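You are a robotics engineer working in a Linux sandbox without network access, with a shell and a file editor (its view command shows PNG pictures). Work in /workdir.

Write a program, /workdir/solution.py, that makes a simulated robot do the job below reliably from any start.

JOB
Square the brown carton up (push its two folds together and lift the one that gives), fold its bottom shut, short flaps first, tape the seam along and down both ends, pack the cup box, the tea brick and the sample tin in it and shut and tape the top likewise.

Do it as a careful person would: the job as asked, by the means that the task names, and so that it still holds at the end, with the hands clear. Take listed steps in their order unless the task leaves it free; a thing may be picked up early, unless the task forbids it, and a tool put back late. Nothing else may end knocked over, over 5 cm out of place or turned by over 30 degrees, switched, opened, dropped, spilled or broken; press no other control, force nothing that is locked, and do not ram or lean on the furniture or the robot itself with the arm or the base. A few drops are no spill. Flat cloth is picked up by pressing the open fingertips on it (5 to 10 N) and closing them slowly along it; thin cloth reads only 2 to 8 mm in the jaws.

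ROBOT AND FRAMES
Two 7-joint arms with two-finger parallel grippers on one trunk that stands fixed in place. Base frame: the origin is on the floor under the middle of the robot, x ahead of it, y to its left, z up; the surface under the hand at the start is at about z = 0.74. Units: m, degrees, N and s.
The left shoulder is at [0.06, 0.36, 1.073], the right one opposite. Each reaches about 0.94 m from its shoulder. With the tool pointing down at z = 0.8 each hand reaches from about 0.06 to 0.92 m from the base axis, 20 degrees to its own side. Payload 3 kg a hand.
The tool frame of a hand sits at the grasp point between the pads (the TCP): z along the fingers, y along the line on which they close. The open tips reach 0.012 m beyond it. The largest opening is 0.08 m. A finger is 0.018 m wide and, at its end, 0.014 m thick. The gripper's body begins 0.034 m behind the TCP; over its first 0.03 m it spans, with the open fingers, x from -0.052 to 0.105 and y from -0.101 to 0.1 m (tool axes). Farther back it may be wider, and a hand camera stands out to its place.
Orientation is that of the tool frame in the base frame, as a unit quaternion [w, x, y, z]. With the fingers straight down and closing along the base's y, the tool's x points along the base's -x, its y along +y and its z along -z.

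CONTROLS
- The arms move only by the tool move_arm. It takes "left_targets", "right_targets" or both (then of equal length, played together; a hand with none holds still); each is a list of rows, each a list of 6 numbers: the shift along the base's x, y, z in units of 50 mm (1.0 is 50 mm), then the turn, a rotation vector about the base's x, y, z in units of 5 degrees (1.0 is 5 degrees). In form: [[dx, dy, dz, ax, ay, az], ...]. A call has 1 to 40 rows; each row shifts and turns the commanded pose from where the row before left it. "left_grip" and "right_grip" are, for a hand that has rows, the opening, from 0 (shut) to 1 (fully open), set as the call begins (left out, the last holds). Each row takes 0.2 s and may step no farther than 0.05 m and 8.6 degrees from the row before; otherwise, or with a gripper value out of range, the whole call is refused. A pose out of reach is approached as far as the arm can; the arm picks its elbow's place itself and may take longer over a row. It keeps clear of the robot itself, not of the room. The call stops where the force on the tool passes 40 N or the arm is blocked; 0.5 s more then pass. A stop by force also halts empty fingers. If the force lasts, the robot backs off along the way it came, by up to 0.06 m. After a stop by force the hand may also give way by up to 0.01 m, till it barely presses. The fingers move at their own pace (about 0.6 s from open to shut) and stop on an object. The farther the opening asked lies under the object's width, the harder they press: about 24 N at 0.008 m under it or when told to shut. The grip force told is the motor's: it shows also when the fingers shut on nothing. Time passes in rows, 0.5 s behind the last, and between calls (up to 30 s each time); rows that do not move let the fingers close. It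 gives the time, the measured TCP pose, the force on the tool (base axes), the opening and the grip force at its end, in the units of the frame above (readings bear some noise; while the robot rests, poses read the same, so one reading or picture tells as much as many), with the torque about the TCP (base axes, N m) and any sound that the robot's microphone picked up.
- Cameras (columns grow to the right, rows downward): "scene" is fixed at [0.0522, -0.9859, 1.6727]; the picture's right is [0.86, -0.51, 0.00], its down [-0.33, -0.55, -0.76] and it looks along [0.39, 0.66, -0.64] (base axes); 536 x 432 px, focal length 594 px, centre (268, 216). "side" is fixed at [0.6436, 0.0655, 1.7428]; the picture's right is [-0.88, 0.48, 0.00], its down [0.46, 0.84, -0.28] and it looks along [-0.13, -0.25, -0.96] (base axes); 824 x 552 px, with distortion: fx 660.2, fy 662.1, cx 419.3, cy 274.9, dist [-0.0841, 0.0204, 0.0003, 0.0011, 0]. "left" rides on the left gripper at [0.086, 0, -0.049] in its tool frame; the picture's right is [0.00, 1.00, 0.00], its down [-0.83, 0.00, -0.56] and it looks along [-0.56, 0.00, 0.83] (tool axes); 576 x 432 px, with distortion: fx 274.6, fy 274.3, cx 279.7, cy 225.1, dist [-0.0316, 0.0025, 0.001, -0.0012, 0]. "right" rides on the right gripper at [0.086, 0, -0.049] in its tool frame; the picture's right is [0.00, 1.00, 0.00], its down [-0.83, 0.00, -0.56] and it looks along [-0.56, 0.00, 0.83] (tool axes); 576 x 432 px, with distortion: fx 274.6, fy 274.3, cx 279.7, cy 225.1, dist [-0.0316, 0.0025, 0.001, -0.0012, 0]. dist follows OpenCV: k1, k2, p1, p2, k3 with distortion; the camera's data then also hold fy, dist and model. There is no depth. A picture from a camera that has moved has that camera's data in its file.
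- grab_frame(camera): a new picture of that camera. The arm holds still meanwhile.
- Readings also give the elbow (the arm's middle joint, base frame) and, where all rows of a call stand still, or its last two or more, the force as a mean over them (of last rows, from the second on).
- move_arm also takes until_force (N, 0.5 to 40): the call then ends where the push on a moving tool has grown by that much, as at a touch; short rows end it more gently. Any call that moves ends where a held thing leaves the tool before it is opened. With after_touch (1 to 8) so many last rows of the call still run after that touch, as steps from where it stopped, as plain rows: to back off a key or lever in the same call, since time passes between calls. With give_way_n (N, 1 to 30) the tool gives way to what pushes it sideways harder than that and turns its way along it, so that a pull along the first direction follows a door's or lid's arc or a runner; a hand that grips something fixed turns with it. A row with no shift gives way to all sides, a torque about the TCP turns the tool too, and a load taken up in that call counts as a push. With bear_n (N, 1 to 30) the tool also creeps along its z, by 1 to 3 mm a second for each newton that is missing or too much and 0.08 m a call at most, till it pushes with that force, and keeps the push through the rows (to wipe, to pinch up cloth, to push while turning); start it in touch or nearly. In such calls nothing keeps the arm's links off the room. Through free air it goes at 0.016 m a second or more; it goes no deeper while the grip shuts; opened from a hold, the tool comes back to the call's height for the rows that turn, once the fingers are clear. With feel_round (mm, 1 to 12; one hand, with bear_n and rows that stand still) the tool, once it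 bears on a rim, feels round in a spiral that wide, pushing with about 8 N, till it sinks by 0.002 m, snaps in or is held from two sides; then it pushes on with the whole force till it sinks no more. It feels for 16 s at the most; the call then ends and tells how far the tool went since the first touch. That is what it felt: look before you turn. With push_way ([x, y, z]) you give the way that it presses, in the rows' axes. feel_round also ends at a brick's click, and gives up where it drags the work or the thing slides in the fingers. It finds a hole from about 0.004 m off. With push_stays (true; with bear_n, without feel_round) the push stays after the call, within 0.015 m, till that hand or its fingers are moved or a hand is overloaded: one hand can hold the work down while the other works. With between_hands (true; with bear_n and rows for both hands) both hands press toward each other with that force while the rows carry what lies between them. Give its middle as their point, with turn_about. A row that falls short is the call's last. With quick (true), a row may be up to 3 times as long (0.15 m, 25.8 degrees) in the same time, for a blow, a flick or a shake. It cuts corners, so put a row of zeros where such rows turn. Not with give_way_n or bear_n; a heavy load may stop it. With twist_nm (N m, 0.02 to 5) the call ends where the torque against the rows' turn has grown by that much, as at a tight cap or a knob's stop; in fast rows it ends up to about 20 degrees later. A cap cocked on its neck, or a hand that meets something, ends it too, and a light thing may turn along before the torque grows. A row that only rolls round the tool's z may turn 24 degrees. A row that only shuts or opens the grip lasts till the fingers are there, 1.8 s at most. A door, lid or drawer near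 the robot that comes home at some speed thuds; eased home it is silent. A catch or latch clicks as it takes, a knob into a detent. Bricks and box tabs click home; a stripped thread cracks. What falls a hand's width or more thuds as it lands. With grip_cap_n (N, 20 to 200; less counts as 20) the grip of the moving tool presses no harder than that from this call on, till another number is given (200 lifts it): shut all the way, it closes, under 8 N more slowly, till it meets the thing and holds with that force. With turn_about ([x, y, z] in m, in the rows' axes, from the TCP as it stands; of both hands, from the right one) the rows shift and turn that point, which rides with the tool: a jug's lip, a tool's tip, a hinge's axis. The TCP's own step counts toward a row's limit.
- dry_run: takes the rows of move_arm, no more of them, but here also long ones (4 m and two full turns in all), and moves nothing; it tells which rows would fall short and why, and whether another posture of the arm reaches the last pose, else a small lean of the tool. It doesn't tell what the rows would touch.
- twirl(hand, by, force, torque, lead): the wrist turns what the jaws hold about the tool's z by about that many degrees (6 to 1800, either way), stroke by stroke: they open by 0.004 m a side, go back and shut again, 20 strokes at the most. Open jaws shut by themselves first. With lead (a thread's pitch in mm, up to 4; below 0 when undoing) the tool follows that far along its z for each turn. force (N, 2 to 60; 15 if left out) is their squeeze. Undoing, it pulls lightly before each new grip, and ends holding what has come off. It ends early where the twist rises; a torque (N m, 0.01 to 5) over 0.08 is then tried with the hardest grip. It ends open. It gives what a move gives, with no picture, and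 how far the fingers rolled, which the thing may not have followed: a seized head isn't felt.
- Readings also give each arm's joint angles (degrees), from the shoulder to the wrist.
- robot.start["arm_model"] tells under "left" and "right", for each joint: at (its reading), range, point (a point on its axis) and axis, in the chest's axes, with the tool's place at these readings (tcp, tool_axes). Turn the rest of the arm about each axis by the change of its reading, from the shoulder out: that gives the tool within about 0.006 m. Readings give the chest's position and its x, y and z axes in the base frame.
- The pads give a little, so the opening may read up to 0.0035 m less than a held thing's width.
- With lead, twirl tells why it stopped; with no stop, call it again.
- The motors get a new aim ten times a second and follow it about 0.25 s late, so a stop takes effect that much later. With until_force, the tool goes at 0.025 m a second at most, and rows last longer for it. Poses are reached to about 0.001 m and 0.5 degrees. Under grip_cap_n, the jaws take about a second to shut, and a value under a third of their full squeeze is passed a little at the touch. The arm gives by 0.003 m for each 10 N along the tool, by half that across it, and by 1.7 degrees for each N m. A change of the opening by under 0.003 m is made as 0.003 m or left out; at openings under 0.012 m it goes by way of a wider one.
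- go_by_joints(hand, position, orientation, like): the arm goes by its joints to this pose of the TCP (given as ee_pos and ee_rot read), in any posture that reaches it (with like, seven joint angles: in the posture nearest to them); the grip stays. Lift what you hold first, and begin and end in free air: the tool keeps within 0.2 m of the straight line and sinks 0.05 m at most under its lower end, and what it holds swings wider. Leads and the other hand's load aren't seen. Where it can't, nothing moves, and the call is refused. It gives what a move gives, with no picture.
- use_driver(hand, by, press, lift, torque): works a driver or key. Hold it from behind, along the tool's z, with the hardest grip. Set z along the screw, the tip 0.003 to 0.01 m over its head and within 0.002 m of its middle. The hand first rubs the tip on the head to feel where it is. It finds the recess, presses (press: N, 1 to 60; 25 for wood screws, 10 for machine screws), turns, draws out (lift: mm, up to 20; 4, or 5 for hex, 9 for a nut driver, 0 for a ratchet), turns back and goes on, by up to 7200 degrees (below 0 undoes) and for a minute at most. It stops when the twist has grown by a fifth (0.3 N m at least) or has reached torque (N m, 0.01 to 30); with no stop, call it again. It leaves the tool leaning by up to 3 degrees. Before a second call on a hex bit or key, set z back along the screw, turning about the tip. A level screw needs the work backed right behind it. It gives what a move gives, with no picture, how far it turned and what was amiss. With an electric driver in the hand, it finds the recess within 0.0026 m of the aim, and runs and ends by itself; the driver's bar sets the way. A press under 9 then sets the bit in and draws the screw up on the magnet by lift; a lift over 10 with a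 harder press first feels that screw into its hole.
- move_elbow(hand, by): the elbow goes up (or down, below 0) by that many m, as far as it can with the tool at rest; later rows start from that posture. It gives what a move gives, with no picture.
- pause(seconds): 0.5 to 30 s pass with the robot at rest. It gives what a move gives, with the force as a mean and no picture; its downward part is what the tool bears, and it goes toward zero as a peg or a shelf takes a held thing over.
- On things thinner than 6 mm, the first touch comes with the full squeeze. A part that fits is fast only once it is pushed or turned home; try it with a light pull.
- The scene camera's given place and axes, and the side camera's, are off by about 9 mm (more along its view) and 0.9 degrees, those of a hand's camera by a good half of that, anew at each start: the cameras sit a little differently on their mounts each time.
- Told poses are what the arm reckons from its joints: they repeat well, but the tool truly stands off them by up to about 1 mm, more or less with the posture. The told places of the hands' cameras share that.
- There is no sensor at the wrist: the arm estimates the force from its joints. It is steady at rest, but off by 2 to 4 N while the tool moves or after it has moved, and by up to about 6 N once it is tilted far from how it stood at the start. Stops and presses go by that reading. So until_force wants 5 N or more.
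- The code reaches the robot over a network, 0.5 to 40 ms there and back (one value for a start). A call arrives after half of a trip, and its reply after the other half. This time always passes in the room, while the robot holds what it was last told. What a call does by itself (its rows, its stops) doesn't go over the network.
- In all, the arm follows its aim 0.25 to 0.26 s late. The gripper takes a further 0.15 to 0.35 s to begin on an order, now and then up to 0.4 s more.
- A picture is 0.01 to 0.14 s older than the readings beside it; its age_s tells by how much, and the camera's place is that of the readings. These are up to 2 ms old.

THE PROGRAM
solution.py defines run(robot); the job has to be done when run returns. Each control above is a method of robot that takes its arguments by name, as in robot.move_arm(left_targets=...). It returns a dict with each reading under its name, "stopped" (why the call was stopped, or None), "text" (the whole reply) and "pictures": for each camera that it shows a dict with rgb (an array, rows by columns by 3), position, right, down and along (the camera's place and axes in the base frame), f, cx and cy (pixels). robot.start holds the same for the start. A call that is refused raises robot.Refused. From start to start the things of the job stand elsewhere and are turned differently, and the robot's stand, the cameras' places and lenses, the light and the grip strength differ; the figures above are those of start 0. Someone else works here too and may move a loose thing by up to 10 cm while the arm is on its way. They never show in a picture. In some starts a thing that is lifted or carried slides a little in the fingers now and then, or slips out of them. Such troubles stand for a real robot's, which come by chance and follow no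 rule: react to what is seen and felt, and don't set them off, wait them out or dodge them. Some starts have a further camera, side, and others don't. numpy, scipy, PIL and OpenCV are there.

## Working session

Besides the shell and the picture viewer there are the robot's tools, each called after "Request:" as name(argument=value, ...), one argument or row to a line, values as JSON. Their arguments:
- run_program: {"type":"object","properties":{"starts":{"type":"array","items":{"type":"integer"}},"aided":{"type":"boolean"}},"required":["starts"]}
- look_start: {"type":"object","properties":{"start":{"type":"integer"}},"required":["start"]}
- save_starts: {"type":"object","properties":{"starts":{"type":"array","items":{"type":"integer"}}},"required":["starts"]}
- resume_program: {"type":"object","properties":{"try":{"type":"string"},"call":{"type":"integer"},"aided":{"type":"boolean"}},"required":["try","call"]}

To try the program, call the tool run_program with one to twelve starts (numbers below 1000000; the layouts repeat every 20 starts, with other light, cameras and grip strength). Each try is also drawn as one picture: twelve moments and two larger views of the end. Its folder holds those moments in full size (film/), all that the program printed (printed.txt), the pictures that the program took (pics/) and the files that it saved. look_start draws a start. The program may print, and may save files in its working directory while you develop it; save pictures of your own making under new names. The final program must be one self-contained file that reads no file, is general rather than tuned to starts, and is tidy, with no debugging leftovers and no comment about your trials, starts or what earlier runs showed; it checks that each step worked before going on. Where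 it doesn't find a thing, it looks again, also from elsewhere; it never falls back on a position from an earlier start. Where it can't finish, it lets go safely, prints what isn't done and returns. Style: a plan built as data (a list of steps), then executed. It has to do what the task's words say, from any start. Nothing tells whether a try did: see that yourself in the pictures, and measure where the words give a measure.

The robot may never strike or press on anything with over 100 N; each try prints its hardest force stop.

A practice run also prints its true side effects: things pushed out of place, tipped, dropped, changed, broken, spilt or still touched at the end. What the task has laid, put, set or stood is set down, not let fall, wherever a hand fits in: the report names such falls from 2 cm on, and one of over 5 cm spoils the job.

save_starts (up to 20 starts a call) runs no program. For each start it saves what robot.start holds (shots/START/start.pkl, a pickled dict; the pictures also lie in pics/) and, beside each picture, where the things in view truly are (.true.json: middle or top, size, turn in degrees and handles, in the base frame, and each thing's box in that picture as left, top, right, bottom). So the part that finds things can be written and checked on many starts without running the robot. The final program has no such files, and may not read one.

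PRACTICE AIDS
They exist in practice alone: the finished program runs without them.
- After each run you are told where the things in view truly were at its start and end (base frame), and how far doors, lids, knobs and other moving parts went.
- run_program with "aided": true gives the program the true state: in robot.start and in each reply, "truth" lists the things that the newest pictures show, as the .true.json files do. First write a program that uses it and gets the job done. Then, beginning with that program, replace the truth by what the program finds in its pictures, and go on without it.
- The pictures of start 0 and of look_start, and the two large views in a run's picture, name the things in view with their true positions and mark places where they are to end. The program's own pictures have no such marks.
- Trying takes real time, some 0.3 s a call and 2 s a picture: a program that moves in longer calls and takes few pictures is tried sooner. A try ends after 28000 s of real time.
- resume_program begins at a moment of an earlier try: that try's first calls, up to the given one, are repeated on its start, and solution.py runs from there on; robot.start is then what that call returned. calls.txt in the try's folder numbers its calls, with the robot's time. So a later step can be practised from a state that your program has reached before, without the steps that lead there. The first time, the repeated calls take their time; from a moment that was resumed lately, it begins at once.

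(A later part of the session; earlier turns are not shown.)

```bash
cd /workdir && cat src/e_layout.py && sed -n 1,330p src/f_steps.py
```

```text
# ------------------------------------------------------------------------- sharing out the table

# Rectangles (xs, ys) around a spot, which the carton and the hands sweep low over the table.
WORK_ZONE = [((-0.13, 0.18), (-0.27, 0.235)), ((-0.035, 0.035), (0, 0.285))]
TAPING_ZONE = [((-0.1, 0.19), (-0.16, 0.13))]
FLAT_FROM_WORK = vec(0, -0.047, 0)  # squaring up brings the carton's middle back by this

# The outermost low points of an open hand, in its own frame.
HAND_POINTS = np.vstack([block((-0.009, 0.009), (-0.05, -0.036, 0.036, 0.05), (0.012,)),
                         block((-0.025, 0.025), (-0.101, -0.07, 0.07, 0.101), (-0.036,)),
                         block((0.105,), (-0.02, 0.02), (-0.034,)), block((-0.052,), (-0.02, 0.02), (-0.047,))])


def cover(polygons):
    return paint(GRID.shape[:2], polygons, GRID[0, 0]) > 0


def ground_plans(things):
    return cover([part for thing in things for part in thing.parts(whole=True)])


def look_up(chart, points):
    return ndimage.map_coordinates(chart, np.moveaxis((points[..., :2] - GRID[0, 0]) / CELL, -1, 0),
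                                   order=1, mode='nearest')


def rectangles(zone, place=np.zeros(3), yaw=0):
    return [block(xs, ys, (0,)) @ turn(Z, yaw).T + place for xs, ys in zone]


def overlap(chart, polygons):
    """For each cell, the area in which the polygons, put there, would overlap the chart's cells."""
    reach = int(np.abs(np.vstack(polygons)[:, :2]).max() / CELL) + 2
    kernel = paint((2 * reach + 1,) * 2, polygons, -reach * CELL).astype(np.float32)
    return np.round(cv2.filter2D(chart.astype(np.float32), -1, kernel, borderType=cv2.BORDER_REPLICATE)) * CELL ** 2


def cheapest(cost):
    return vec(*GRID[np.unravel_index(cost.argmin(), cost.shape)], TABLE)


class Table:
    """What stands on the table and stays there."""

    def __init__(self, bare):
        bare = ~ndimage.binary_propagation(ndimage.binary_erosion(~bare, np.ones((5, 5))), mask=~bare)     # without shadows' edges
        self.edge = float(np.median(GRID[bare.argmax(axis=0), 0, 0][bare.any(axis=0)]))
        self.taken = ~bare & (GRID[..., 0] > self.edge + 0.015)
        slope = 1.4 * CELL * ndimage.distance_transform_edt(self.taken)
        self.heights = np.where(self.taken, np.maximum(slope, 0.055), 0)

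    def clash(self, place, rot, others):
        """How deep an open hand in this pose would reach into anything."""
        heights = self.heights
        for part in [part for thing in others for part in thing.parts(whole=True)]:
            heights = np.maximum(heights, cover([part]) * (part[:, 2].max() - TABLE))
        points = HAND_POINTS @ rot.T + place
        return max(0, (look_up(ndimage.maximum_filter(heights, 3), points) - (points[:, 2] - TABLE)).max())

    def drag_way(self, flat, goal, others):
        """Poses (x, y, yaw) that lead the flat carton to its goal with the most room on the way."""
        taken = self.taken | ground_plans(others)
        room = CELL * (ndimage.distance_transform_edt(~taken) - ndimage.distance_transform_edt(taken))
        rim = np.array([complex(x, y) for x in np.linspace(-0.17, 0.17, 18) for y in np.linspace(-0.125, 0.125, 13)
                        if abs(x) > 0.169 or abs(y) > 0.124])
        start = vec(flat.x, flat.y, flat.yaw)
        whole = vec(goal.x - flat.x, goal.y - flat.y, wrap(goal.yaw - flat.yaw))
        ways = []
        for share, dx, dy, turns in itertools.product((0, 0.5, 1), (0, -0.03, -0.06, -0.09), (0, -0.04, 0.04),
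                                                      ((0, 1), (0.5, 0.5), (0, 0), (1, 1))):
            stops = [start, *(start + whole * (share, share, done) + (dx, dy, 0) for done in turns), start + whole]
            steps = [int(np.abs((b - a) / (0.012, 0.012, 4)).max()) + 1 for a, b in zip(stops, stops[1:])]
            way = np.vstack([start] + [np.linspace(a, b, n + 1)[1:] for a, b, n in zip(stops, stops[1:], steps)])
            points = (way[:, :1] + 1j * way[:, 1:2]) + rim * np.exp(1j * np.radians(way[:, 2:]))
            tight = np.maximum(0.015 - look_up(room, np.dstack([points.real, points.imag])).min(axis=1), 0)
            overhang = max(0, max(self.edge + 0.08, 0.37) - way[:, 0].min())
            ways.append((len(way) + 100 * tight.sum() + 3000 * (tight.max() + overhang), way))
        return min(ways, key=lambda entry: entry[0])[1]


@dataclass
class Layout:
    work: np.ndarray                # where the carton is folded, rolled and packed
    taping: np.ndarray
    flat: Thing                     # the flat carton, lying ready
    needed: np.ndarray              # the cells that the goods have to keep off


def parking_place(table, needed, thing, others):
    """The thing, moved to the nearest place off the needed cells where fingers fit round it; or None."""
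    def fingers(other):
        return [((-0.016, 0.016), (-other.size[1] / 2 - 0.028, other.size[1] / 2 + 0.028))]

    body = [((-thing.size[0] / 2 - 0.008, thing.size[0] / 2 + 0.008), (-thing.size[1] / 2 - 0.006, thing.size[1] / 2 + 0.006))]
    solid = table.taken | ground_plans(others)
    reserved = cover([part for other in others if other.size and not other.joints and not (needed & ground_plans([other])).any()
                      for part in rectangles(fingers(other), other.place, other.yaw)])
    barred = solid | needed | reserved | (GRID[..., 0] < table.edge + 0.01)
    crowded = ndimage.gaussian_filter(solid.astype(np.float32), 0.03 / CELL)
    options = []
    for yaw in (0, 90):
        fits = (overlap(barred, rectangles(body, yaw=yaw)) + overlap(solid, rectangles(fingers(thing), yaw=yaw)) == 0)
        fits &= (np.abs(GRID[..., 0] - 0.55) < 0.2) & (np.abs(GRID[..., 1] - 0.22) < 0.2)
        cost = np.where(fits, np.linalg.norm(GRID - thing.place[:2], axis=2) + 0.1 * crowded, np.inf)
        options.append((cost.min() + abs(wrap(yaw - thing.yaw, 180)) / 3000, thing.moved(cheapest(cost), yaw)))
    cost, parked = min(options, key=lambda option: option[0])
    return parked if cost < np.inf else None


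def in_the_way(things, needed):
    """Names of the goods that lie on needed cells, the largest first."""
    return [name for name in GOODS if (needed & ground_plans([things[name]])).any()]


def lay_out(table, things):
    """Chooses the spots for the work: within easy reach, clear of what stays, with few goods to move."""
    x, y = GRID[..., 0], GRID[..., 1]
    fixed = table.taken | ground_plans([things['tape gun']])
    cost = 3000 * overlap(fixed, rectangles(WORK_ZONE)) + 30 * np.abs(x - 0.5) + 8 * np.abs(y + 0.05)
    cost += sum(0.3 * (overlap(ground_plans([things[name]]), rectangles(WORK_ZONE)) > 0) for name in GOODS)
    cost[(x < max(0.42, table.edge + 0.12)) | (x > 0.54) | (y < -0.2) | (y > 0.06)] = np.inf
    while cost.min() < np.inf:
        work = cheapest(cost)
        cost[near(work, 0.015)] = np.inf
        taping_cost = 3000 * overlap(table.taken, rectangles(TAPING_ZONE)) + 30 * np.abs(x - 0.49) + 15 * np.abs(y + 0.03)
        taping_cost[(x < max(0.425, table.edge + 0.1)) | (np.abs(y - work[1] - 0.03) > 0.075)] = np.inf
        taping = cheapest(taping_cost)
        flat = things['carton'].moved(work + FLAT_FROM_WORK, -90)
        way = table.drag_way(things['carton'], flat, [things['tape gun']])
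        swept = ndimage.binary_dilation(ground_plans([flat.moved(pose, pose[2]) for pose in way]), iterations=3)
        needed = swept | cover(rectangles(WORK_ZONE, work) + rectangles(TAPING_ZONE, taping))
        trial = dict(things)
        for name in in_the_way(things, needed):
            trial[name] = parking_place(table, needed, trial.pop(name), [t for t in trial.values() if t])
        if all(trial.values()):
            return Layout(work, taping, flat, needed)
    raise Failed('the table has no room for the work')


# ------------------------------------------------------------------------------------- looking

OUTER = (LENGTH + CARD, WIDTH + CARD)
HIGH, LOW = 0.182, 0.113            # the long flaps' hinges: standing on the top flaps, and on the bottom

# Views of the table for the left hand, mirrored for the right: eye, target, the picture's down.
SURVEY = [((0.33, 0.42, 1.25), (0.52, 0.38, TABLE), (1, 0, 0)),
          ((0.32, 0.24, 1.20), (0.55, 0.15, TABLE), (1, 0, 0)),
          ((0.50, 0.48, 1.20), (0.55, 0.22, TABLE), (0, -1, 0)),
          ((0.64, 0.36, 1.22), (0.52, 0.25, TABLE), (-1, -1, 0))]
SURVEY_SHIFTS = [(0, 0, 0), (0.05, -0.05, -0.05), (-0.02, 0.1, 0.02)]


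@dataclass
class Job:
    """The arms, and all that has been found out so far."""
    arms: Arms
    optics: dict = field(default_factory=dict)      # hand: mounting error, the table's grey
    things: dict = field(default_factory=dict)      # name: the thing as last seen or moved
    table: Table = None
    layout: Layout = None
    gun_rest: Thing = None
    tours: int = 0

    @property
    def carton(self):
        return self.things['carton']

    def others(self, name):
        return [thing for key, thing in self.things.items() if key != name]

    def picture(self, hand):
        return View(self.arms.robot.grab_frame(camera=hand)['pictures'][hand], self.arms.opening(hand))

    def look(self, hand):
        return self.picture(hand).develop(*self.optics[hand])


def tour(job):
    """Pictures of the table from all of the viewpoints, for each hand. Each tour is shifted against the last."""
    shift = vec(*SURVEY_SHIFTS[job.tours % len(SURVEY_SHIFTS)])
    job.tours += 1

    def pose(side, eye, target, down):
        return aim_camera(*(v * (1, side, 1) for v in (eye + shift, target + shift * (1, 1, 0), vec(*down))))

    views = {hand: [] for hand in HANDS}
    for viewpoint in SURVEY:
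        job.arms.both(pose, [viewpoint], grip=0.08)
        for hand in HANDS:
            views[hand].append(job.picture(hand))
    return views


def survey(job):
    """Calibrates the hand cameras, finds the five things and maps the table."""
    views = tour(job)
    for hand in HANDS:
        job.optics[hand] = mounting_error(views[hand]), table_grey(views[hand])
    views = [view.develop(*job.optics[hand]) for hand in HANDS for view in views[hand]]
    wanted = {'carton': [flat_carton()], 'tape gun': [gun()], **{n: [good(n, size)] for n, size in GOODS.items()}}
    for name, variants in wanted.items():
        found = locate(views, variants, near(vec(0.5, -0.1), 0.75))
        if found is None or found.quality < 0.55:
            raise Failed(f'the {name} was not found')
        job.things[name] = found
    job.things['carton'] = printed_end_first(views, job.carton)
    job.gun_rest = replace(job.things['tape gun'])
    job.table = Table(bare_table(views, list(job.things.values())))
    job.layout = lay_out(job.table, job.things)


def stand_by(job, nudge=0.0):
    """Puts the open hands high to the left and right of the carton, their cameras on it."""
    middle = vec(np.clip(job.carton.x, 0.4, 0.6), np.clip(job.carton.y, -0.2, 0.12), 0.83)

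    def pose(side):
        return aim_camera(middle + vec(0.03 + nudge, side * 0.28, 0.39), middle, -Y * side)

    job.arms.both(pose, [()], grip=0.08)
    for hand in HANDS:
        job.arms.relax(hand)


def see_carton(job, *variants):
    """Finds the carton, in one of these shapes, around the place where it is expected."""
    for nudge in (0, -0.12, 0.06):
        stand_by(job, nudge)
        views = [job.look(hand) for hand in HANDS]
        found = locate(views, variants, near(job.carton.place, 0.16), job.carton)
        if found is not None and found.quality > 0.55:
            job.things['carton'] = found
            return views
    raise Failed('the carton is not as it should be')


def expect_carton(job, place, yaw):
    job.things['carton'] = job.carton.moved(place, yaw)


def carton_is(job, shape, yaw):
    """Looks whether the carton has taken this shape and turn, or still has the shape last seen."""
    def kind(thing):
        return thing.size, len(thing.joints)

    see_carton(job, shape, job.carton)
    return (kind(job.carton) == kind(shape) and abs(wrap(job.carton.yaw - yaw, shape.period)) < 12
            and np.abs(np.subtract(job.carton.joints, shape.joints)).max() < 22)


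# ------------------------------------------------------------------------------------- the goods


def see_thing(job, name, hand, find, hover):
    """Brings the hand over the thing till it is seen to lie where the hand waits for it.

    find(job) looks for it when it is lost; hover(thing) gives the hand's pose a little above the grip."""
    arms = job.arms
    for _ in range(6):
        if job.things[name].quality == 0:
            find(job)
        last = job.things[name]
        place, rot = hover(last)
        if np.linalg.norm(arms.aim[hand][0] - place) > 0.04:
            arms.go(hand, at_height(place, max(place[2] + 0.06, min(arms.aim[hand][0][2], 1.0))), rot)
        arms.go(hand, place, rot, grip=0.08)
        found = locate([job.look(hand)], [last], near(last.place, 0.12), last)
        if found is None or found.quality < 0.5:
            arms.go(hand, at_height(place, 1.05))
            last.quality = 0
            continue
        job.things[name] = found
        if np.linalg.norm(found.place - last.place) < 0.012:
            return found
    raise Failed(f'the {name} could not be made out')


def search(job, name, variants):
    """Looks over the whole table for a thing that is not where it was expected."""
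    views = [view.develop(*job.optics[hand]) for hand, taken in tour(job).items() for view in taken]
    for view in views:
        pixels = np.dstack(np.indices(view.clear.shape)[::-1])
        view.clear[look_up(job.table.heights, view.on_plane(pixels, TABLE + 0.01)) > 0.03] = 0
        for part in [part for thing in job.others(name) for part in thing.parts(whole=True)]:
            view.hide(part)
    reach, least = (0.47, 0.45) if name in GOODS else (0.2, 0.35)
    found = locate(views, variants, ~job.table.taken & (GRID[..., 1] < reach))
    if found is None or found.quality < least:
        raise Failed(f'the {name} was not found')
    job.things[name] = found


def ways_to_lie(name):
    sizes = {(max(a, b), min(a, b), c) for a, b, c in itertools.permutations(GOODS[name])}
    return [good(name, size) for size in sorted(sizes, key=lambda size: size != GOODS[name])]


def grip_on_good(job, name, thing, depth, lean=0):
    """The left hand's pose that reaches `depth` below the thing's top and has the most room."""
    place = thing.place + Z * max(thing.size[2] + 0.012 - depth, 0.018)
    upright_tin = name == 'sample tin' and thing.size[0] == thing.size[1]
    yaws = range(-15, 250, 15) if upright_tin else [wrap(thing.yaw + half - 115) + 115 for half in (0, 180)]

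    def cost(yaw):
        clash = job.table.clash(place, leaning(heading(yaw), lean), job.others(name))
        return 300 * clash + max(abs(yaw - 115) - 135, 0) + abs(yaw - 90) / 90

    return place, leaning(heading(min(yaws, key=cost)), lean)


def take_good(job, name, depth, lean=0):
    """Grips one of the goods `depth` below its top and lifts it."""
    arms = job.arms

    def hover(thing):
        place, rot = grip_on_good(job, name, thing, depth, lean)
        return at_height(place, TABLE + max(thing.size[2], 0.044) + 0.045), rot

    thing = see_thing(job, name, 'left', partial(search, name=name, variants=ways_to_lie(name)), hover)
    arms.go('left', *hover(thing), grip=thing.size[1] + 0.018)
    arms.feel_to('left', *grip_on_good(job, name, thing, depth, lean), f'the {name} is not where it was seen')
    arms.grasp('left', name, thing.size[1])
    arms.shift('left', Z * 0.06, step=0.015)


def set_down(job, name, thing):
    """Sets the held one of the goods on the table, to lie like `thing`."""
    arms = job.arms
    place, rot = grip_on_good(job, name, thing, 0.028)
    arms.go('left', at_height(place, max(place[2] + 0.06, arms.aim['left'][0][2])), rot, step=0.025)
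    arms.go('left', place + Z * 0.022, step=0.02)
    arms.go('left', place - Z * 0.003, step=0.003, until_force=6)
    arms.let_go()
    arms.go('left', at_height(place, 0.9))
    job.things[name] = thing


def park_goods(job):
    """Sets aside those of the goods that lie where the carton or the hands have to go."""
    for name in in_the_way(job.things, job.layout.needed):
        parked = parking_place(job.table, job.layout.needed, job.things[name], job.others(name))
        if parked is None:
            raise Failed(f'there is no room for the {name}')
        take_good(job, name, 0.028)
        set_down(job, name, parked)


def room_is_made(job):
    return not in_the_way(job.things, job.layout.needed)


def pack(job, name, along, camera, lowest, lean=0):
    """Lowers a thing into the box as far as the hand goes, `along` from the middle, and lets go.

    `camera` is the hand's turn against the box, `lowest` the height it aims at."""
    arms, carton = job.arms, job.carton

    def pose(along, z, camera):
        return at_height(carton.place + heading(carton.yaw) * along, z), leaning(heading(carton.yaw + camera), lean)

    entry = along - 0.015 * np.sign(along)
    askew = 140 if camera == 90 else camera
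    take_good(job, name, 0.012, lean)
    arms.go('left', at_height(arms.aim['left'][0], 0.965), step=0.025)
    arms.go('left', *pose(entry, 0.965, askew), step=0.025)
    arms.go('left', *pose(entry, 0.875, askew), step=0.02)
    arms.move({'left': [pose(along, 0.872, camera), pose(along, lowest, camera)]}, step=0.008, swing=4)
    if arms.pose('left')[0][2] > lowest + 0.013:
        raise Failed('the hand does not get deep enough into the box')
    arms.let_go()
    del job.things[name]
    arms.move({'left': [pose(along, 0.872, camera), pose(entry, 0.88, camera), pose(entry, 1.0, camera)]}, step=0.025)


def area_shown(job, views, colour, xs, height):
    """The area in which the views show that colour on a level strip across the box."""
    strip = np.dstack(np.meshgrid(np.arange(*xs, 0.002), np.arange(-0.065, 0.065, 0.002), height))
    strip = strip @ turn(Z, job.carton.yaw).T + job.carton.place
    shown = np.max([np.multiply(*view.sample(view.colour(colour), strip)) for view in views], axis=0)
    return shown.sum() * 0.002 ** 2


def is_packed(job, name, colour):
    """Looks into the box for the thing's colour. Let go in there, it may lie hidden, if it is not on the table."""
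    if area_shown(job, see_carton(job, job.carton), colour, (-0.095, 0.095), 0.05) > GOODS[name][0] ** 2 / 6:
        job.things.pop(name, None)
    elif name not in job.things:
        with suppress(Failed):
            search(job, name, ways_to_lie(name))
    return name not in job.things


def goods_are_covered(job):
    """Looks whether the short top flaps hide the goods that lie at the two ends of the box."""
    views = see_carton(job, box(*OUTER, LOW, long=-56))
    return all(area_shown(job, views, colour, xs, LOW) < 0.00015
               for colour in ('blue', 'green') for xs in ((-0.095, -0.045), (0.045, 0.095)))


# ------------------------------------------------------------------------------------ the carton


def lies_ready(job):
    goal = job.layout.flat
    return np.linalg.norm(job.carton.place - goal.place) < 0.015 and abs(wrap(job.carton.yaw - goal.yaw)) < 5


def lay_ready(job):
    """Drags the flat carton under the fingertips to where it is squared, its folds to the left and right."""
    arms = job.arms
    for _ in range(9):
        job.things['carton'] = printed_end_first(see_carton(job, flat_carton()), job.carton)
        if lies_ready(job):
            return
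        flat, goal = job.carton, job.layout.flat
        way = job.table.drag_way(flat, goal, job.others('carton'))
        way = [pose for pose in way if abs(pose[2] - flat.yaw) < 55]
        flip = min((0, 180), key=lambda flip: abs(wrap((flat.yaw + way[-1][2]) / 2 + flip + 125)))

        def pose(x, y, yaw, z):
            return vec(x, y, z) + heading(yaw) * 0.03, leaning(heading(yaw + flip), 0)

        arms.go('right', *pose(*way[0], 0.9))
        arms.go('right', *pose(*way[0], TABLE + 0.033))
        if not arms.go('right', *pose(*way[0], TABLE + 0.012), step=0.002, until_force=6):
            raise Failed('the carton was not felt')
        pressed = arms.aim['right'][0][2] - 0.003
        arms.move({'right': [pose(*point, pressed) for point in way]}, step=0.012, swing=3)
        arms.shift('right', Z * 0.08)
        expect_carton(job, way[-1][:2], way[-1][2])
    raise Failed('the carton does not follow the hand')


# The fold that gives: angle of the side wall, slack for both hands, the pusher's lean, a drop of its grip.
RISING = [(8, 0, 0, 0), (15, 0.005, 0, 0), (25, 0.004, 0, 0.008), (35, 0.002, 10, 0),
          (45, 0.001, 25, 0), (55, 0, 35, 0), (62, 0, 40, 0), (68, 0, 40, 0)]


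def square_up(job):
    """Pushes the two folds together, lifts the one that gives, and bends it past square so that it stays."""
    if not job.carton.joints and not lies_ready(job):
        lay_ready(job)
    arms, start = job.arms, job.carton
    u, last = heading(start.yaw), max((2, *start.joints))
    half = 0.098 + 0.072 * cos(last)
    blocker = leaning(-u, 6)

    def point(along, height):
        return start.place + u * along + Z * height

    def pusher(fold, lean):
        return fold - leaning(u, -lean) @ vec(-0.009, 0, 0.004), leaning(u, -lean)

    lean = np.interp(last, [row[0] for row in RISING], [row[2] for row in RISING])
    fold = point(half + 0.009, max(0.14 * sin(last), 0.016))
    arms.move({'left': [(point(-half - 0.02, 0.24), blocker), (point(-half - 0.016, 0.03), blocker)],
               'right': [pusher(point(half + 0.03, 0.24), lean), pusher(fold + Z * 0.015, lean)]}, grip=0.048)
    arms.go('left', point(-half - 0.016, 0.017), step=0.004)
    arms.go('left', point(-half - 0.016, 0.006), step=0.001, until_force=6)
    arms.go('right', *pusher(fold, lean), step=0.005)
    rising = [row for row in RISING if row[0] > last + 4]
    squeeze = sum(row[1] for row in rising)
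    if last < 10:
        if not arms.go('right', *pusher(fold - u * 0.038, 0), step=0.003, until_force=8):
            raise Failed('the fold was not felt')
        left, fold = arms.aim['left'][0], arms.aim['right'][0] - u * 0.009 - Z * 0.004
    else:
        left, fold = arms.aim['left'][0] + u * 0.01, fold - u * 0.012
    left, fold = left + u * squeeze, fold - u * squeeze
    arms.move({'left': [(left, blocker)], 'right': [pusher(fold, lean)]}, step=0.004)
```

```bash
cd /workdir && sed -n 330,740p src/f_steps.py
```

```text
    arms.move({'left': [(left, blocker)], 'right': [pusher(fold, lean)]}, step=0.004)
    for angle, slack, lean, drop in rising:
        fold = fold + 0.14 * (u * (cos(angle) - cos(last)) + Z * (sin(angle) - sin(last))) + u * slack - Z * drop
        left, last = left - u * slack, angle
        arms.persist({'left': [(left, blocker)], 'right': [pusher(fold, lean)]}, step=0.008 if angle < 50 else 0.0025, swing=5)
    if (arms.force('right') - arms.force('left')) @ u < 7:
        raise Failed('the fold has slipped off the fingers')

    # From here on the far wall leans on the back of the left hand, which gives way step by step.
    arms.go('left', left - u * 0.008 + Z * 0.002, step=0.003)
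    for k, rise in enumerate((0.003, 0.005, 0.007, 0.008, 0.008, 0.007), 1):
        arms.persist({'left': [(left - u * (0.008 + 0.0066 * k) + Z * 0.004, blocker)],
                      'right': [pusher(fold + Z * rise - u * 0.012 * k, 40)]}, step=0.004)

    # Pressed onto the table, the carton needs no left hand to be dragged past square.
    pressing = dict(bear_n=18, push_way=[0, 0, -1], push_stays=True)
    arms.move({'right': [arms.aim['right']] * 8}, **pressing)
    arms.move({'left': [(left - u * 0.09 + Z * 0.04, blocker), (left - u * 0.2 + Z * 0.3, blocker)]})
    for k in range(2, 9):
        arms.shift('right', -u * 0.012, step=0.003, **pressing)
        if arms.pose('right')[0][2] < TABLE + 0.135 - 0.005 * k:
            raise Failed('the carton has sprung back')
    arms.wait(10)
    arms.shift('right', u * 0.075 + Z * 0.04, step=0.006)
    arms.shift('right', u * 0.02 + Z * 0.08)
    expect_carton(job, point(0.123 - half, 0), start.yaw)


def is_square(job):
    see_carton(job, flat_carton(), *(lying_tube(angle) for angle in (25, 55, 87)))
    return bool(job.carton.joints) and job.carton.joints[0] > 78


def roll(job, way, half, heights, grasp, lean=42, yaw=0):
    """Clamps the carton between the hands and gives it a quarter turn, its top away from the robot or toward it.

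    `half` is half its width, `heights` its middle's before and after, `grasp` the point held (ahead, up)."""
    arms, start, goal = job.arms, job.carton, job.layout.work
    wrist = turn(Y, -12 if way > 0 else 78) @ Z

    def pose(side, gap, angle=0, lift=0.0):
        share = angle / 90
        spin = turn(Z, wrap(start.yaw - yaw) * (1 - share)) @ turn(Y, way * angle)
        middle = start.place + (goal - start.place) * share
        middle[2] += heights[0] * cos(angle) + heights[1] * sin(angle) + lift
        return (middle + spin @ vec(grasp[0], side * (half + 0.014 + gap), grasp[1]),
                spin @ tool(-(Y * side * sin(lean) + wrist * cos(lean)), Y * side))

    arms.both(pose, [(0.07, 0, 0.17), (0.03, 0, 0.05), (0.02, 0)], grip=0.04)
    arms.both(pose, [(-0.004, 0)], step=0.005)
    arms.both(pose, [(-0.004, angle, 0.012) for angle in range(0, 91, 6)])
    arms.both(pose, [(-0.004, 90, -0.001)], step=0.004)
    arms.both(pose, [(0.02, 90)], step=0.01)
    arms.both(pose, [(0.05, 90, 0.16)])
    expect_carton(job, goal, yaw)


def flap_poses(job, out, reach, hinge):
    """Poses for hands at two opposite flaps, the left one's toward `out`, from (inward, up, lean) at the hinge."""
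    def pose(side, inward, up, lean):
        return job.carton.place + out * side * (reach - inward) + Z * (hinge + up), leaning(out * side, lean)
    return pose


def fold_short_bottom(job):
    """Folds the short flaps from both sides, far past level, so that they come to rest level."""
    arms = job.arms
    pose = flap_poses(job, -heading(job.carton.yaw), LENGTH / 2, HIGH - 0.004)
    arms.both(pose, [(-0.04, 0.13, 55), (-0.03, 0.055, 55)], grip=0.032)
    arms.both(pose, [(-0.01, 0.055, 55), (0.005, 0.052, 55), (0.018, 0.042, 55), (0.022, 0.03, 55),
                     (0.02, 0.018, 50)], step=0.008)
    arms.both(pose, [(0.016, 0.006, 42), (0.009, -0.004, 29)], step=0.004)
    arms.wait(12)
    arms.both(pose, [(0.01, 0.04, 40), (-0.03, 0.15, 30)])


def swing_round(job):
    """Takes the box by its near long flap and slides it round, so that its seam points away from the robot."""
    arms, start, goal = job.arms, job.carton, job.layout.work

    def pose(share, lift):
        yaw = start.yaw * (1 - share)
        flap = start.place + (goal - start.place) * share + heading(yaw - 90) * WIDTH / 2
        return flap + Z * (HIGH + 0.053 + lift), leaning(heading(yaw), 0)

    arms.move({'right': [pose(0, 0.08), pose(0, 0)]}, grip=0.032)
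    arms.grasp('right', 'carton', CARD)
    arms.move({'right': [pose(share, 0.002) for share in np.linspace(0, 1, 13)] + [pose(1, 0)]})
    arms.let_go(0.028)
    arms.go('right', *pose(1, 0.08))
    expect_carton(job, goal, 0)


def fold_long(job, hinge, start):
    """Folds both long flaps down from the angle `start` at which they stand, and holds them a while."""
    arms = job.arms
    pose = flap_poses(job, heading(job.carton.yaw + 90), WIDTH / 2, hinge)

    def behind(angle):
        radius = 0.045 - 0.003 * max(angle, 0) / 90
        return (radius * sin(angle) - 0.017 * cos(angle), radius * cos(angle) + 0.017 * sin(angle),
                np.interp(angle, (-45, 15), (62, 45)))

    if start < 0:
        arms.both(pose, [(-0.12, 0.16, 55), (-0.095, 0.014, 62)], grip=0.032)
    else:
        arms.both(pose, [(-0.05, 0.12, 45), (-0.03, 0.05, 45)], grip=0.032)
    arms.both(pose, [behind(angle) for angle in range(start, 31, 15)], step=0.008)
    arms.both(pose, [behind(angle) for angle in (45, 60, 75, 85, 90)], step=0.008)
    arms.wait(12)
    arms.both(pose, [(0.02, 0.07, 45)], step=0.01)
    arms.both(pose, [(-0.05, 0.16, 35)])


def twist(job, spot, yaw, height):
    """Clamps the box by its long walls and sets it at one of the layout's spots, turned to `yaw`."""
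    arms, start, goal = job.arms, job.carton, getattr(job.layout, spot)

    def pose(side, gap, share=0.0, lift=0.0):
        out = heading(start.yaw + (yaw - start.yaw) * share + 90 * side)
        middle = start.place + (goal - start.place) * share + Z * (height - 0.03 + lift)
        return middle + out * (OUTER[1] / 2 + 0.013 + gap), leaning(out, 22)

    arms.both(pose, [(0.05, 0, 0.17), (0.025, 0, 0.06), (0.02, 0)], grip=0.056)
    arms.both(pose, [(-0.004, 0)], step=0.005)
    arms.both(pose, [(-0.004, share, 0.004) for share in np.linspace(0, 1, 8)] + [(-0.004, 1)], step=0.02)
    arms.both(pose, [(0.02, 1)], step=0.01)
    arms.both(pose, [(0.04, 1, 0.17)])
    expect_carton(job, goal, yaw)


def splay(job):
    """Bends the long top flaps outward, to make room for the hand."""
    arms = job.arms
    pose = flap_poses(job, heading(job.carton.yaw + 90), WIDTH / 2, LOW)
    arms.both(pose, [(-0.03, 0.18, 25), (0.026, 0.11, 25)], grip=0.032)
    arms.both(pose, [(0.026, 0.053, 25)], step=0.02)
    arms.both(pose, [(-0.02, 0.053, 25), (-0.04, 0.042, 25), (-0.05, 0.025, 25), (-0.05, 0.008, 25)], step=0.005)
    arms.wait(6)
    arms.both(pose, [(-0.05, 0.09, 25), (-0.08, 0.18, 25)])


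def fold_short_top(job):
    """Folds the short flaps with one hand at the far end and one at the near end, far past level."""
    arms = job.arms
    out = heading(job.carton.yaw) * (1 if job.carton.y > 0 else -1)
    pose = flap_poses(job, out, LENGTH / 2, LOW - 0.004)

    def aside(side, up):
        place, rot = pose(side, -0.04, up, 12)
        return place + Y * side * 0.17, rot

    arms.both(aside, [(0.25,)], grip=0.032)
    arms.both(pose, [(-0.03, 0.17, 12), (-0.028, 0.056, 12)])
    arms.both(pose, [(0, 0.056, 12), (0.018, 0.052, 12), (0.03, 0.038, 12), (0.034, 0.016, 12)], step=0.008)
    arms.both(pose, [(0.03, 0, 12), (0.026, -0.011, 12), (0.024, -0.014, 12)], step=0.004)
    arms.wait(12)
    arms.both(pose, [(0.025, 0.04, 12), (-0.02, 0.17, 12)])
    arms.both(aside, [(0.25,)])


# -------------------------------------------------------------------------------------- taping

TAPING_YAW = 27                     # the seam points past the right shoulder, so that the arm can follow it
GUN_GRIP = vec(-0.187, 0.034, 0)
HAND_ON_GUN = turn(Y, 15) @ leaning(-X, 0)


def hand_for_gun(roller, rot):
    return roller + rot @ GUN_GRIP, rot @ HAND_ON_GUN


def tipped_gun(thing, share, lift=0.0):
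    """The hand's pose as it turns the gun up about its nose, which stays on the table and bears half of it.

    Lifted flat, the gun would swivel between the pads."""
    rot = turn(Z, thing.yaw) @ turn(Y, 25 * share ** 0.7) @ turn(X, 65 * share)
    lowest = ((np.vstack(gun().parts(whole=True)) - Z * (TABLE + GUN_MIDDLE)) @ rot.T)[:, 2].min()
    return hand_for_gun(thing.place + Z * (lift - lowest), rot)


def by_handle_end(thing, twirl, angle=0, lift=0.0, lean=0):
    """The hand's pose at the end of the gun's handle, when that is raised about the nose by `angle`."""
    end = turn(Z, thing.yaw) @ turn(Y, angle) @ vec(-0.281, 0.034 * cos(thing.roll), 0)
    height = (GUN_MIDDLE + 0.004) * cos(angle) + 0.013 * sin(angle) + lift
    return thing.place + end + Z * height, leaning(-heading(thing.yaw), lean - 15 * (twirl % 360 == 0)) @ turn(Z, twirl)


def awkwardness(job, pose):
    """How badly the right hand fits into this pose, for want of room, of turn in its wrist or of bend in its elbow."""
    cramped = max(0.335 - np.linalg.norm(pose[0] - 0.21 * pose[1][:, 2] - shoulder('right')), 0)
    twisted = max(abs(wrist_roll('right', *pose) + 45) - 150, 0)
    return 1000 * (job.table.clash(*pose, job.others('tape gun')) + cramped) + twisted


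def crowding(job, cells):
    """How many of these cells the gun cannot lie on."""
    return (cells & (job.table.taken | ground_plans(job.others('tape gun')) | (GRID[..., 0] < job.table.edge))).sum()


def reach_down(job, place, rot, opening):
    """Lowers the right hand to that pose, feeling its way among the things around."""
    job.arms.go('right', at_height(place, 1.02), rot, grip=opening)
    job.arms.relax('right')
    job.arms.feel_to('right', place, rot, 'the hand has no room at the tape gun')


def drag_gun(job, thing, way):
    """Drags the gun by the fingertips on its reel. Dragged sideways, it tips over from its edge."""
    arms, reel = job.arms, thing.parts()[0]
    top = at_height(reel.mean(axis=0), reel[:, 2].max() + 0.012)
    rot = min((leaning(heading(thing.yaw + angle), 0) for angle in (90, -90, 60, -60, 120, -120, 180, 0, 30, -30, 150, -150)),
              key=lambda rot: awkwardness(job, (top, rot)) + awkwardness(job, (top + way, rot)))
    reach_down(job, top + Z * 0.014, rot, 0.02)
    arms.shift('right', -Z * 0.024, step=0.002, until_force=8)
    touch = arms.aim['right'][0]
    arms.move({'right': [(touch - Z * 0.004, rot), (touch + way - Z * (0.007 if thing.roll % 180 else 0.004), rot)]}, step=0.008)


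def tip_gun_over(job, thing):
    """Tips the gun from its edge to a side that has room, by choice right side up; or else draws it into the open."""
    def landing(side):
        return crowding(job, cover(rectangles([((-0.2, 0), (0.03 * side, 0.15 * side))], thing.place, thing.yaw)))

    side = min((1, -1), key=lambda side: landing(side) - 60 * (side * thing.roll > 0))
    if landing(side) < 200:
        drag_gun(job, thing, heading(thing.yaw + 90 * side) * 0.08)
    else:
        along = heading(thing.yaw)
        drag_gun(job, thing, along * np.copysign(0.12, (job.gun_rest.place - thing.place) @ along))


def carry_gun_home(job, thing, twirl, goal):
    """Stands the gun on its nose by the end of its handle, carries it hanging and lays it down right side up."""
    arms = job.arms
    lying, laid = partial(by_handle_end, thing, twirl), partial(by_handle_end, goal, twirl + thing.roll)
    reach_down(job, *lying(), 0.048)
    arms.grip('right', 0.017)
    arms.move({'right': [lying(angle) for angle in range(0, 81, 8)] + [lying(90, 0.03)]}, step=0.025)
    arms.go('right', *laid(90, 0.03), step=0.025)
    arms.move({'right': [laid(78, 0.02, 20)] + [laid(angle, 0, angle / 4) for angle in range(75, 0, -6)]}, step=0.02)
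    arms.grip('right', 0.048)


def lay_gun_right(job, thing):
    """Brings the lying gun a step nearer to its place: into the open, or from there home."""
    rest = job.gun_rest
    ways = [(twirl, rest.moved(rest.place + X * ahead, rest.yaw - askew))
            for twirl in (0, 180) for ahead in (0, 0.03, 0.06) for askew in (0, 15)]
    laying = [awkwardness(job, by_handle_end(goal, twirl + thing.roll)) + crowding(job, ground_plans([goal])) / 3
              for twirl, goal in ways]

    def costs(there):
        return [cost + awkwardness(job, by_handle_end(there, twirl)) for cost, (twirl, _) in zip(laying, ways)]

    def trouble(there):
        room = crowding(job, ground_plans([there]) & near(there.place, 0.2) | near(there.place, 0.09))
        return min(costs(there)) + room / 10 + 60 * np.linalg.norm(there.place - thing.place)

    best = min((thing.moved(thing.place + shift, thing.yaw) for shift in block(*[np.linspace(-0.15, 0.15, 7)] * 2, (0,))),
               key=trouble)
    if trouble(best) < trouble(thing) - 3:
        drag_gun(job, thing, best.place - thing.place)
    else:
        carry_gun_home(job, thing, *ways[np.argmin(costs(thing))])


def recover_gun(job):
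    """Looks for the gun and, wherever and however it lies, gets it right side up at its place."""
    rest = job.gun_rest
    for _ in range(6):
        see_carton(job, job.carton)
        search(job, 'tape gun', [fallen_gun(roll) for roll in (0, 180, 90, -90)])
        job.arms.relax('right')
        thing = job.things['tape gun']
        if (thing.roll == 0 and np.linalg.norm(thing.place - rest.place) < 0.12 and abs(wrap(thing.yaw - rest.yaw)) < 30
                and awkwardness(job, tipped_gun(thing, 0)) < awkwardness(job, tipped_gun(rest, 0)) + 5):
            job.things['tape gun'] = rest.moved(thing.place, thing.yaw)
            return
        thing.quality = 0
        job.arms.shift('left', Y * 0.15)
        (tip_gun_over if thing.roll % 180 else lay_gun_right)(job, thing)
        job.arms.shift('right', Z * 0.25)
    raise Failed('the tape gun could not be laid right')


def take_gun(job):
    arms = job.arms
    thing = see_thing(job, 'tape gun', 'right', recover_gun, lambda thing: tipped_gun(thing, 0, 0.06))
    arms.go('right', *tipped_gun(thing, 0, 0.06), grip=0.048)
    arms.feel_to('right', *tipped_gun(thing, 0), 'the tape gun is not where it was seen')
    arms.grasp('right', 'tape gun', 0.022)
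    arms.move({'right': [tipped_gun(thing, share, 0.001) for share in np.linspace(0, 1, 16) ** 1.4]})
    arms.go('right', *tipped_gun(thing, 1.35, 0.05), step=0.02)


def handle_width(view):
    """How wide the held gun's handle seems to the hand's camera. It narrows as it slides out of the fingers."""
    face = np.dstack(np.meshgrid(np.linspace(-0.26, -0.215, 15), np.arange(0.019, 0.049, 0.0002), 0.0145))
    red, _ = view.sample(view.colour('red'), view.from_hand((face - GUN_GRIP) @ HAND_ON_GUN))
    return np.percentile((red > 0.5).sum(axis=0), 30) * 0.0002


def put_gun_back(job):
    arms, rest = job.arms, job.gun_rest
    arms.move({'right': [tipped_gun(rest, 1.35, 0.12), tipped_gun(rest, 1, 0.04)]}, step=0.03)
    arms.move({'right': [tipped_gun(rest, share, 0.03) for share in np.linspace(1, 0, 12) ** 1.4]})
    arms.go('right', *tipped_gun(rest, 0, -0.004), step=0.003, until_force=8)
    arms.let_go(0.026)
    arms.shift('right', Z * 0.2)
    job.things['tape gun'] = replace(rest)


def tape(job, height):
    """Rolls tape up the far end, along the seam and down the near end, while the left hand holds the flaps down."""
    if job.things['tape gun'].quality == 0:
        recover_gun(job)
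    if np.linalg.norm(job.carton.place - job.layout.taping) > 0.02 or abs(wrap(job.carton.yaw - TAPING_YAW)) > 6:
        twist(job, 'taping', TAPING_YAW, height)
        see_carton(job, job.carton)
    take_gun(job)
    arms, yaw = job.arms, job.carton.yaw
    u, w = heading(yaw), heading(yaw + 90)

    def point(along, up, across=0.0):
        return job.carton.place + u * along + w * across + Z * (height + 0.002 + up)

    def gun_at(along, up, pitch, across=0.0):
        return hand_for_gun(point(along, up, across), turn(Z, yaw) @ turn(Y, pitch) @ turn(X, 90))

    def roller():
        place, rot = arms.pose('right')
        offset = place - rot @ HAND_ON_GUN.T @ GUN_GRIP - point(0, 0)
        return offset @ u, offset[2]

    def steer(*waypoints, step=0.006):
        arms.move({'right': [gun_at(*waypoint) for waypoint in waypoints]}, step=step)

    def press(force, way, rise=0.0, rows=14):
        """Presses with that force, over and above what the arm reads in free air, and then rolls up or down."""
        place, rot = arms.aim['right']
        arms.move({'right': [(place, rot)] * rows + [(place + Z * rise, rot)]}, step=0.005,
                  bear_n=float(np.clip(force - idle @ way, 1, 30)), push_way=way.tolist())

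    steer((0.1, 0.12, 40, -0.22), step=0.04)
    arms.move({'left': [(point(-0.065, up), leaning(u, 0)) for up in (0.16, 0.075)]}, grip=0.076)
    arms.go('left', point(-0.065, 0.035), step=0.01)
    arms.go('left', point(-0.065, 0.0065), step=0.006, grip=0.048)
    steer((0.14, 0.08, 90), (0.135, 0.04, 90), step=0.03)
    if not 0.0182 < handle_width(job.look('right')) < 0.023:
        raise Failed('the tape gun has shifted in the fingers')
    steer((0.129, -0.05, 80), step=0.03)
    idle = arms.force('right')
    steer((0.12, -0.06, 80), (0.114, -0.06, 80))
    press(8, -u, 0.075)
    along, _ = roller()
    steer((along, 0.036, 84), (0.09, 0.036, 90))
    press(11, -Z, rows=20)
    slid = roller()[1] - 0.0112

    def on_top(along, pitch):
        give = 0.0017 + 0.004 * cos(pitch) ** 2
        return along - slid * cos(pitch), 0.011 + slid * sin(pitch) - give, pitch

    steer(on_top(0.1, 90), on_top(0.083, 90))
    arms.move({'left': [(point(*stop), leaning(u, 0)) for stop in ((-0.065, 0.06), (-0.03, 0.15, 0.2), (0.07, 0.17, 0.2))]})
    steer(*(on_top(*stop) for stop in ((0.068, 77), (0.053, 65), (0.035, 53), (0.015, 42), (-0.025, 35),
                                       (-0.065, 28), (-0.098, 22))))
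    arms.go('left', point(0.07, 0.06), grip=0.068)
    free = arms.force('left')
    arms.go('left', point(0.07, 0.003), step=0.01)
    if (arms.force('left') - free) @ Z < 6:
        raise Failed('the box is not under the left hand')
    steer(on_top(-0.112, 20), (-0.12 - slid, 0.002, 20), (-0.12 - slid, -0.004, 20))
    press(7, u, slid * sin(20) - 0.056)
    along, up = roller()
    steer((along - 0.004, up - 0.01, 25), (along - 0.006, up - 0.02, 35), (along - 0.012, up - 0.02, 42),
          (-0.15, -0.078, 42))
    steer((-0.15, 0.05, 45), step=0.04)
    steer((-0.1, 0.12, 40, -0.25), step=0.04)
    arms.go('left', point(0.07, 0.17))
    put_gun_back(job)


def tape_contrast(view, top, yaw, runs):
    """How much yellower the box is on its middle line than beside it, so far from its top's middle and on down its end."""
    run, across = np.meshgrid(runs, (-0.012, -0.006, 0.006, 0.012, -0.05, -0.04, 0.04, 0.05))
    points = np.dstack([np.minimum(run, OUTER[0] / 2), across, -np.maximum(run - OUTER[0] / 2, 0)])
    yellow, _ = view.sample(view.tint @ np.float32((1, -1)), points @ turn(Z, yaw).T + top)
    return yellow[:4].mean(axis=0) - np.median(yellow[4:], axis=0)


def is_taped(job, height):
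    """Looks at the box from beyond its two ends: tape has to lie along the seam and down both of them."""
    see_carton(job, box(*OUTER, height, long=90), job.carton)
    top, end = job.carton.place + Z * (height + 0.002), OUTER[0] / 2

    def pose(side):
        out = heading(job.carton.yaw + 40) * side
        return aim_camera(top + out * 0.29 + Z * 0.19, top, -out)

    job.arms.both(pose, [()])
    runs = np.arange(0.003, end + 0.075, 0.006)
    for hand in HANDS:
        contrast = tape_contrast(job.look(hand), top, job.carton.yaw + 90 - 90 * SIDE[hand], runs)
        if contrast[runs < end - 0.01].min() < 0.2 or contrast[np.abs(runs - end - 0.02) < 0.013].min() < 0.04:
            return False
    job.things['carton'] = box(*OUTER, height + 0.002).moved(job.carton.place, job.carton.yaw)
    return True
```

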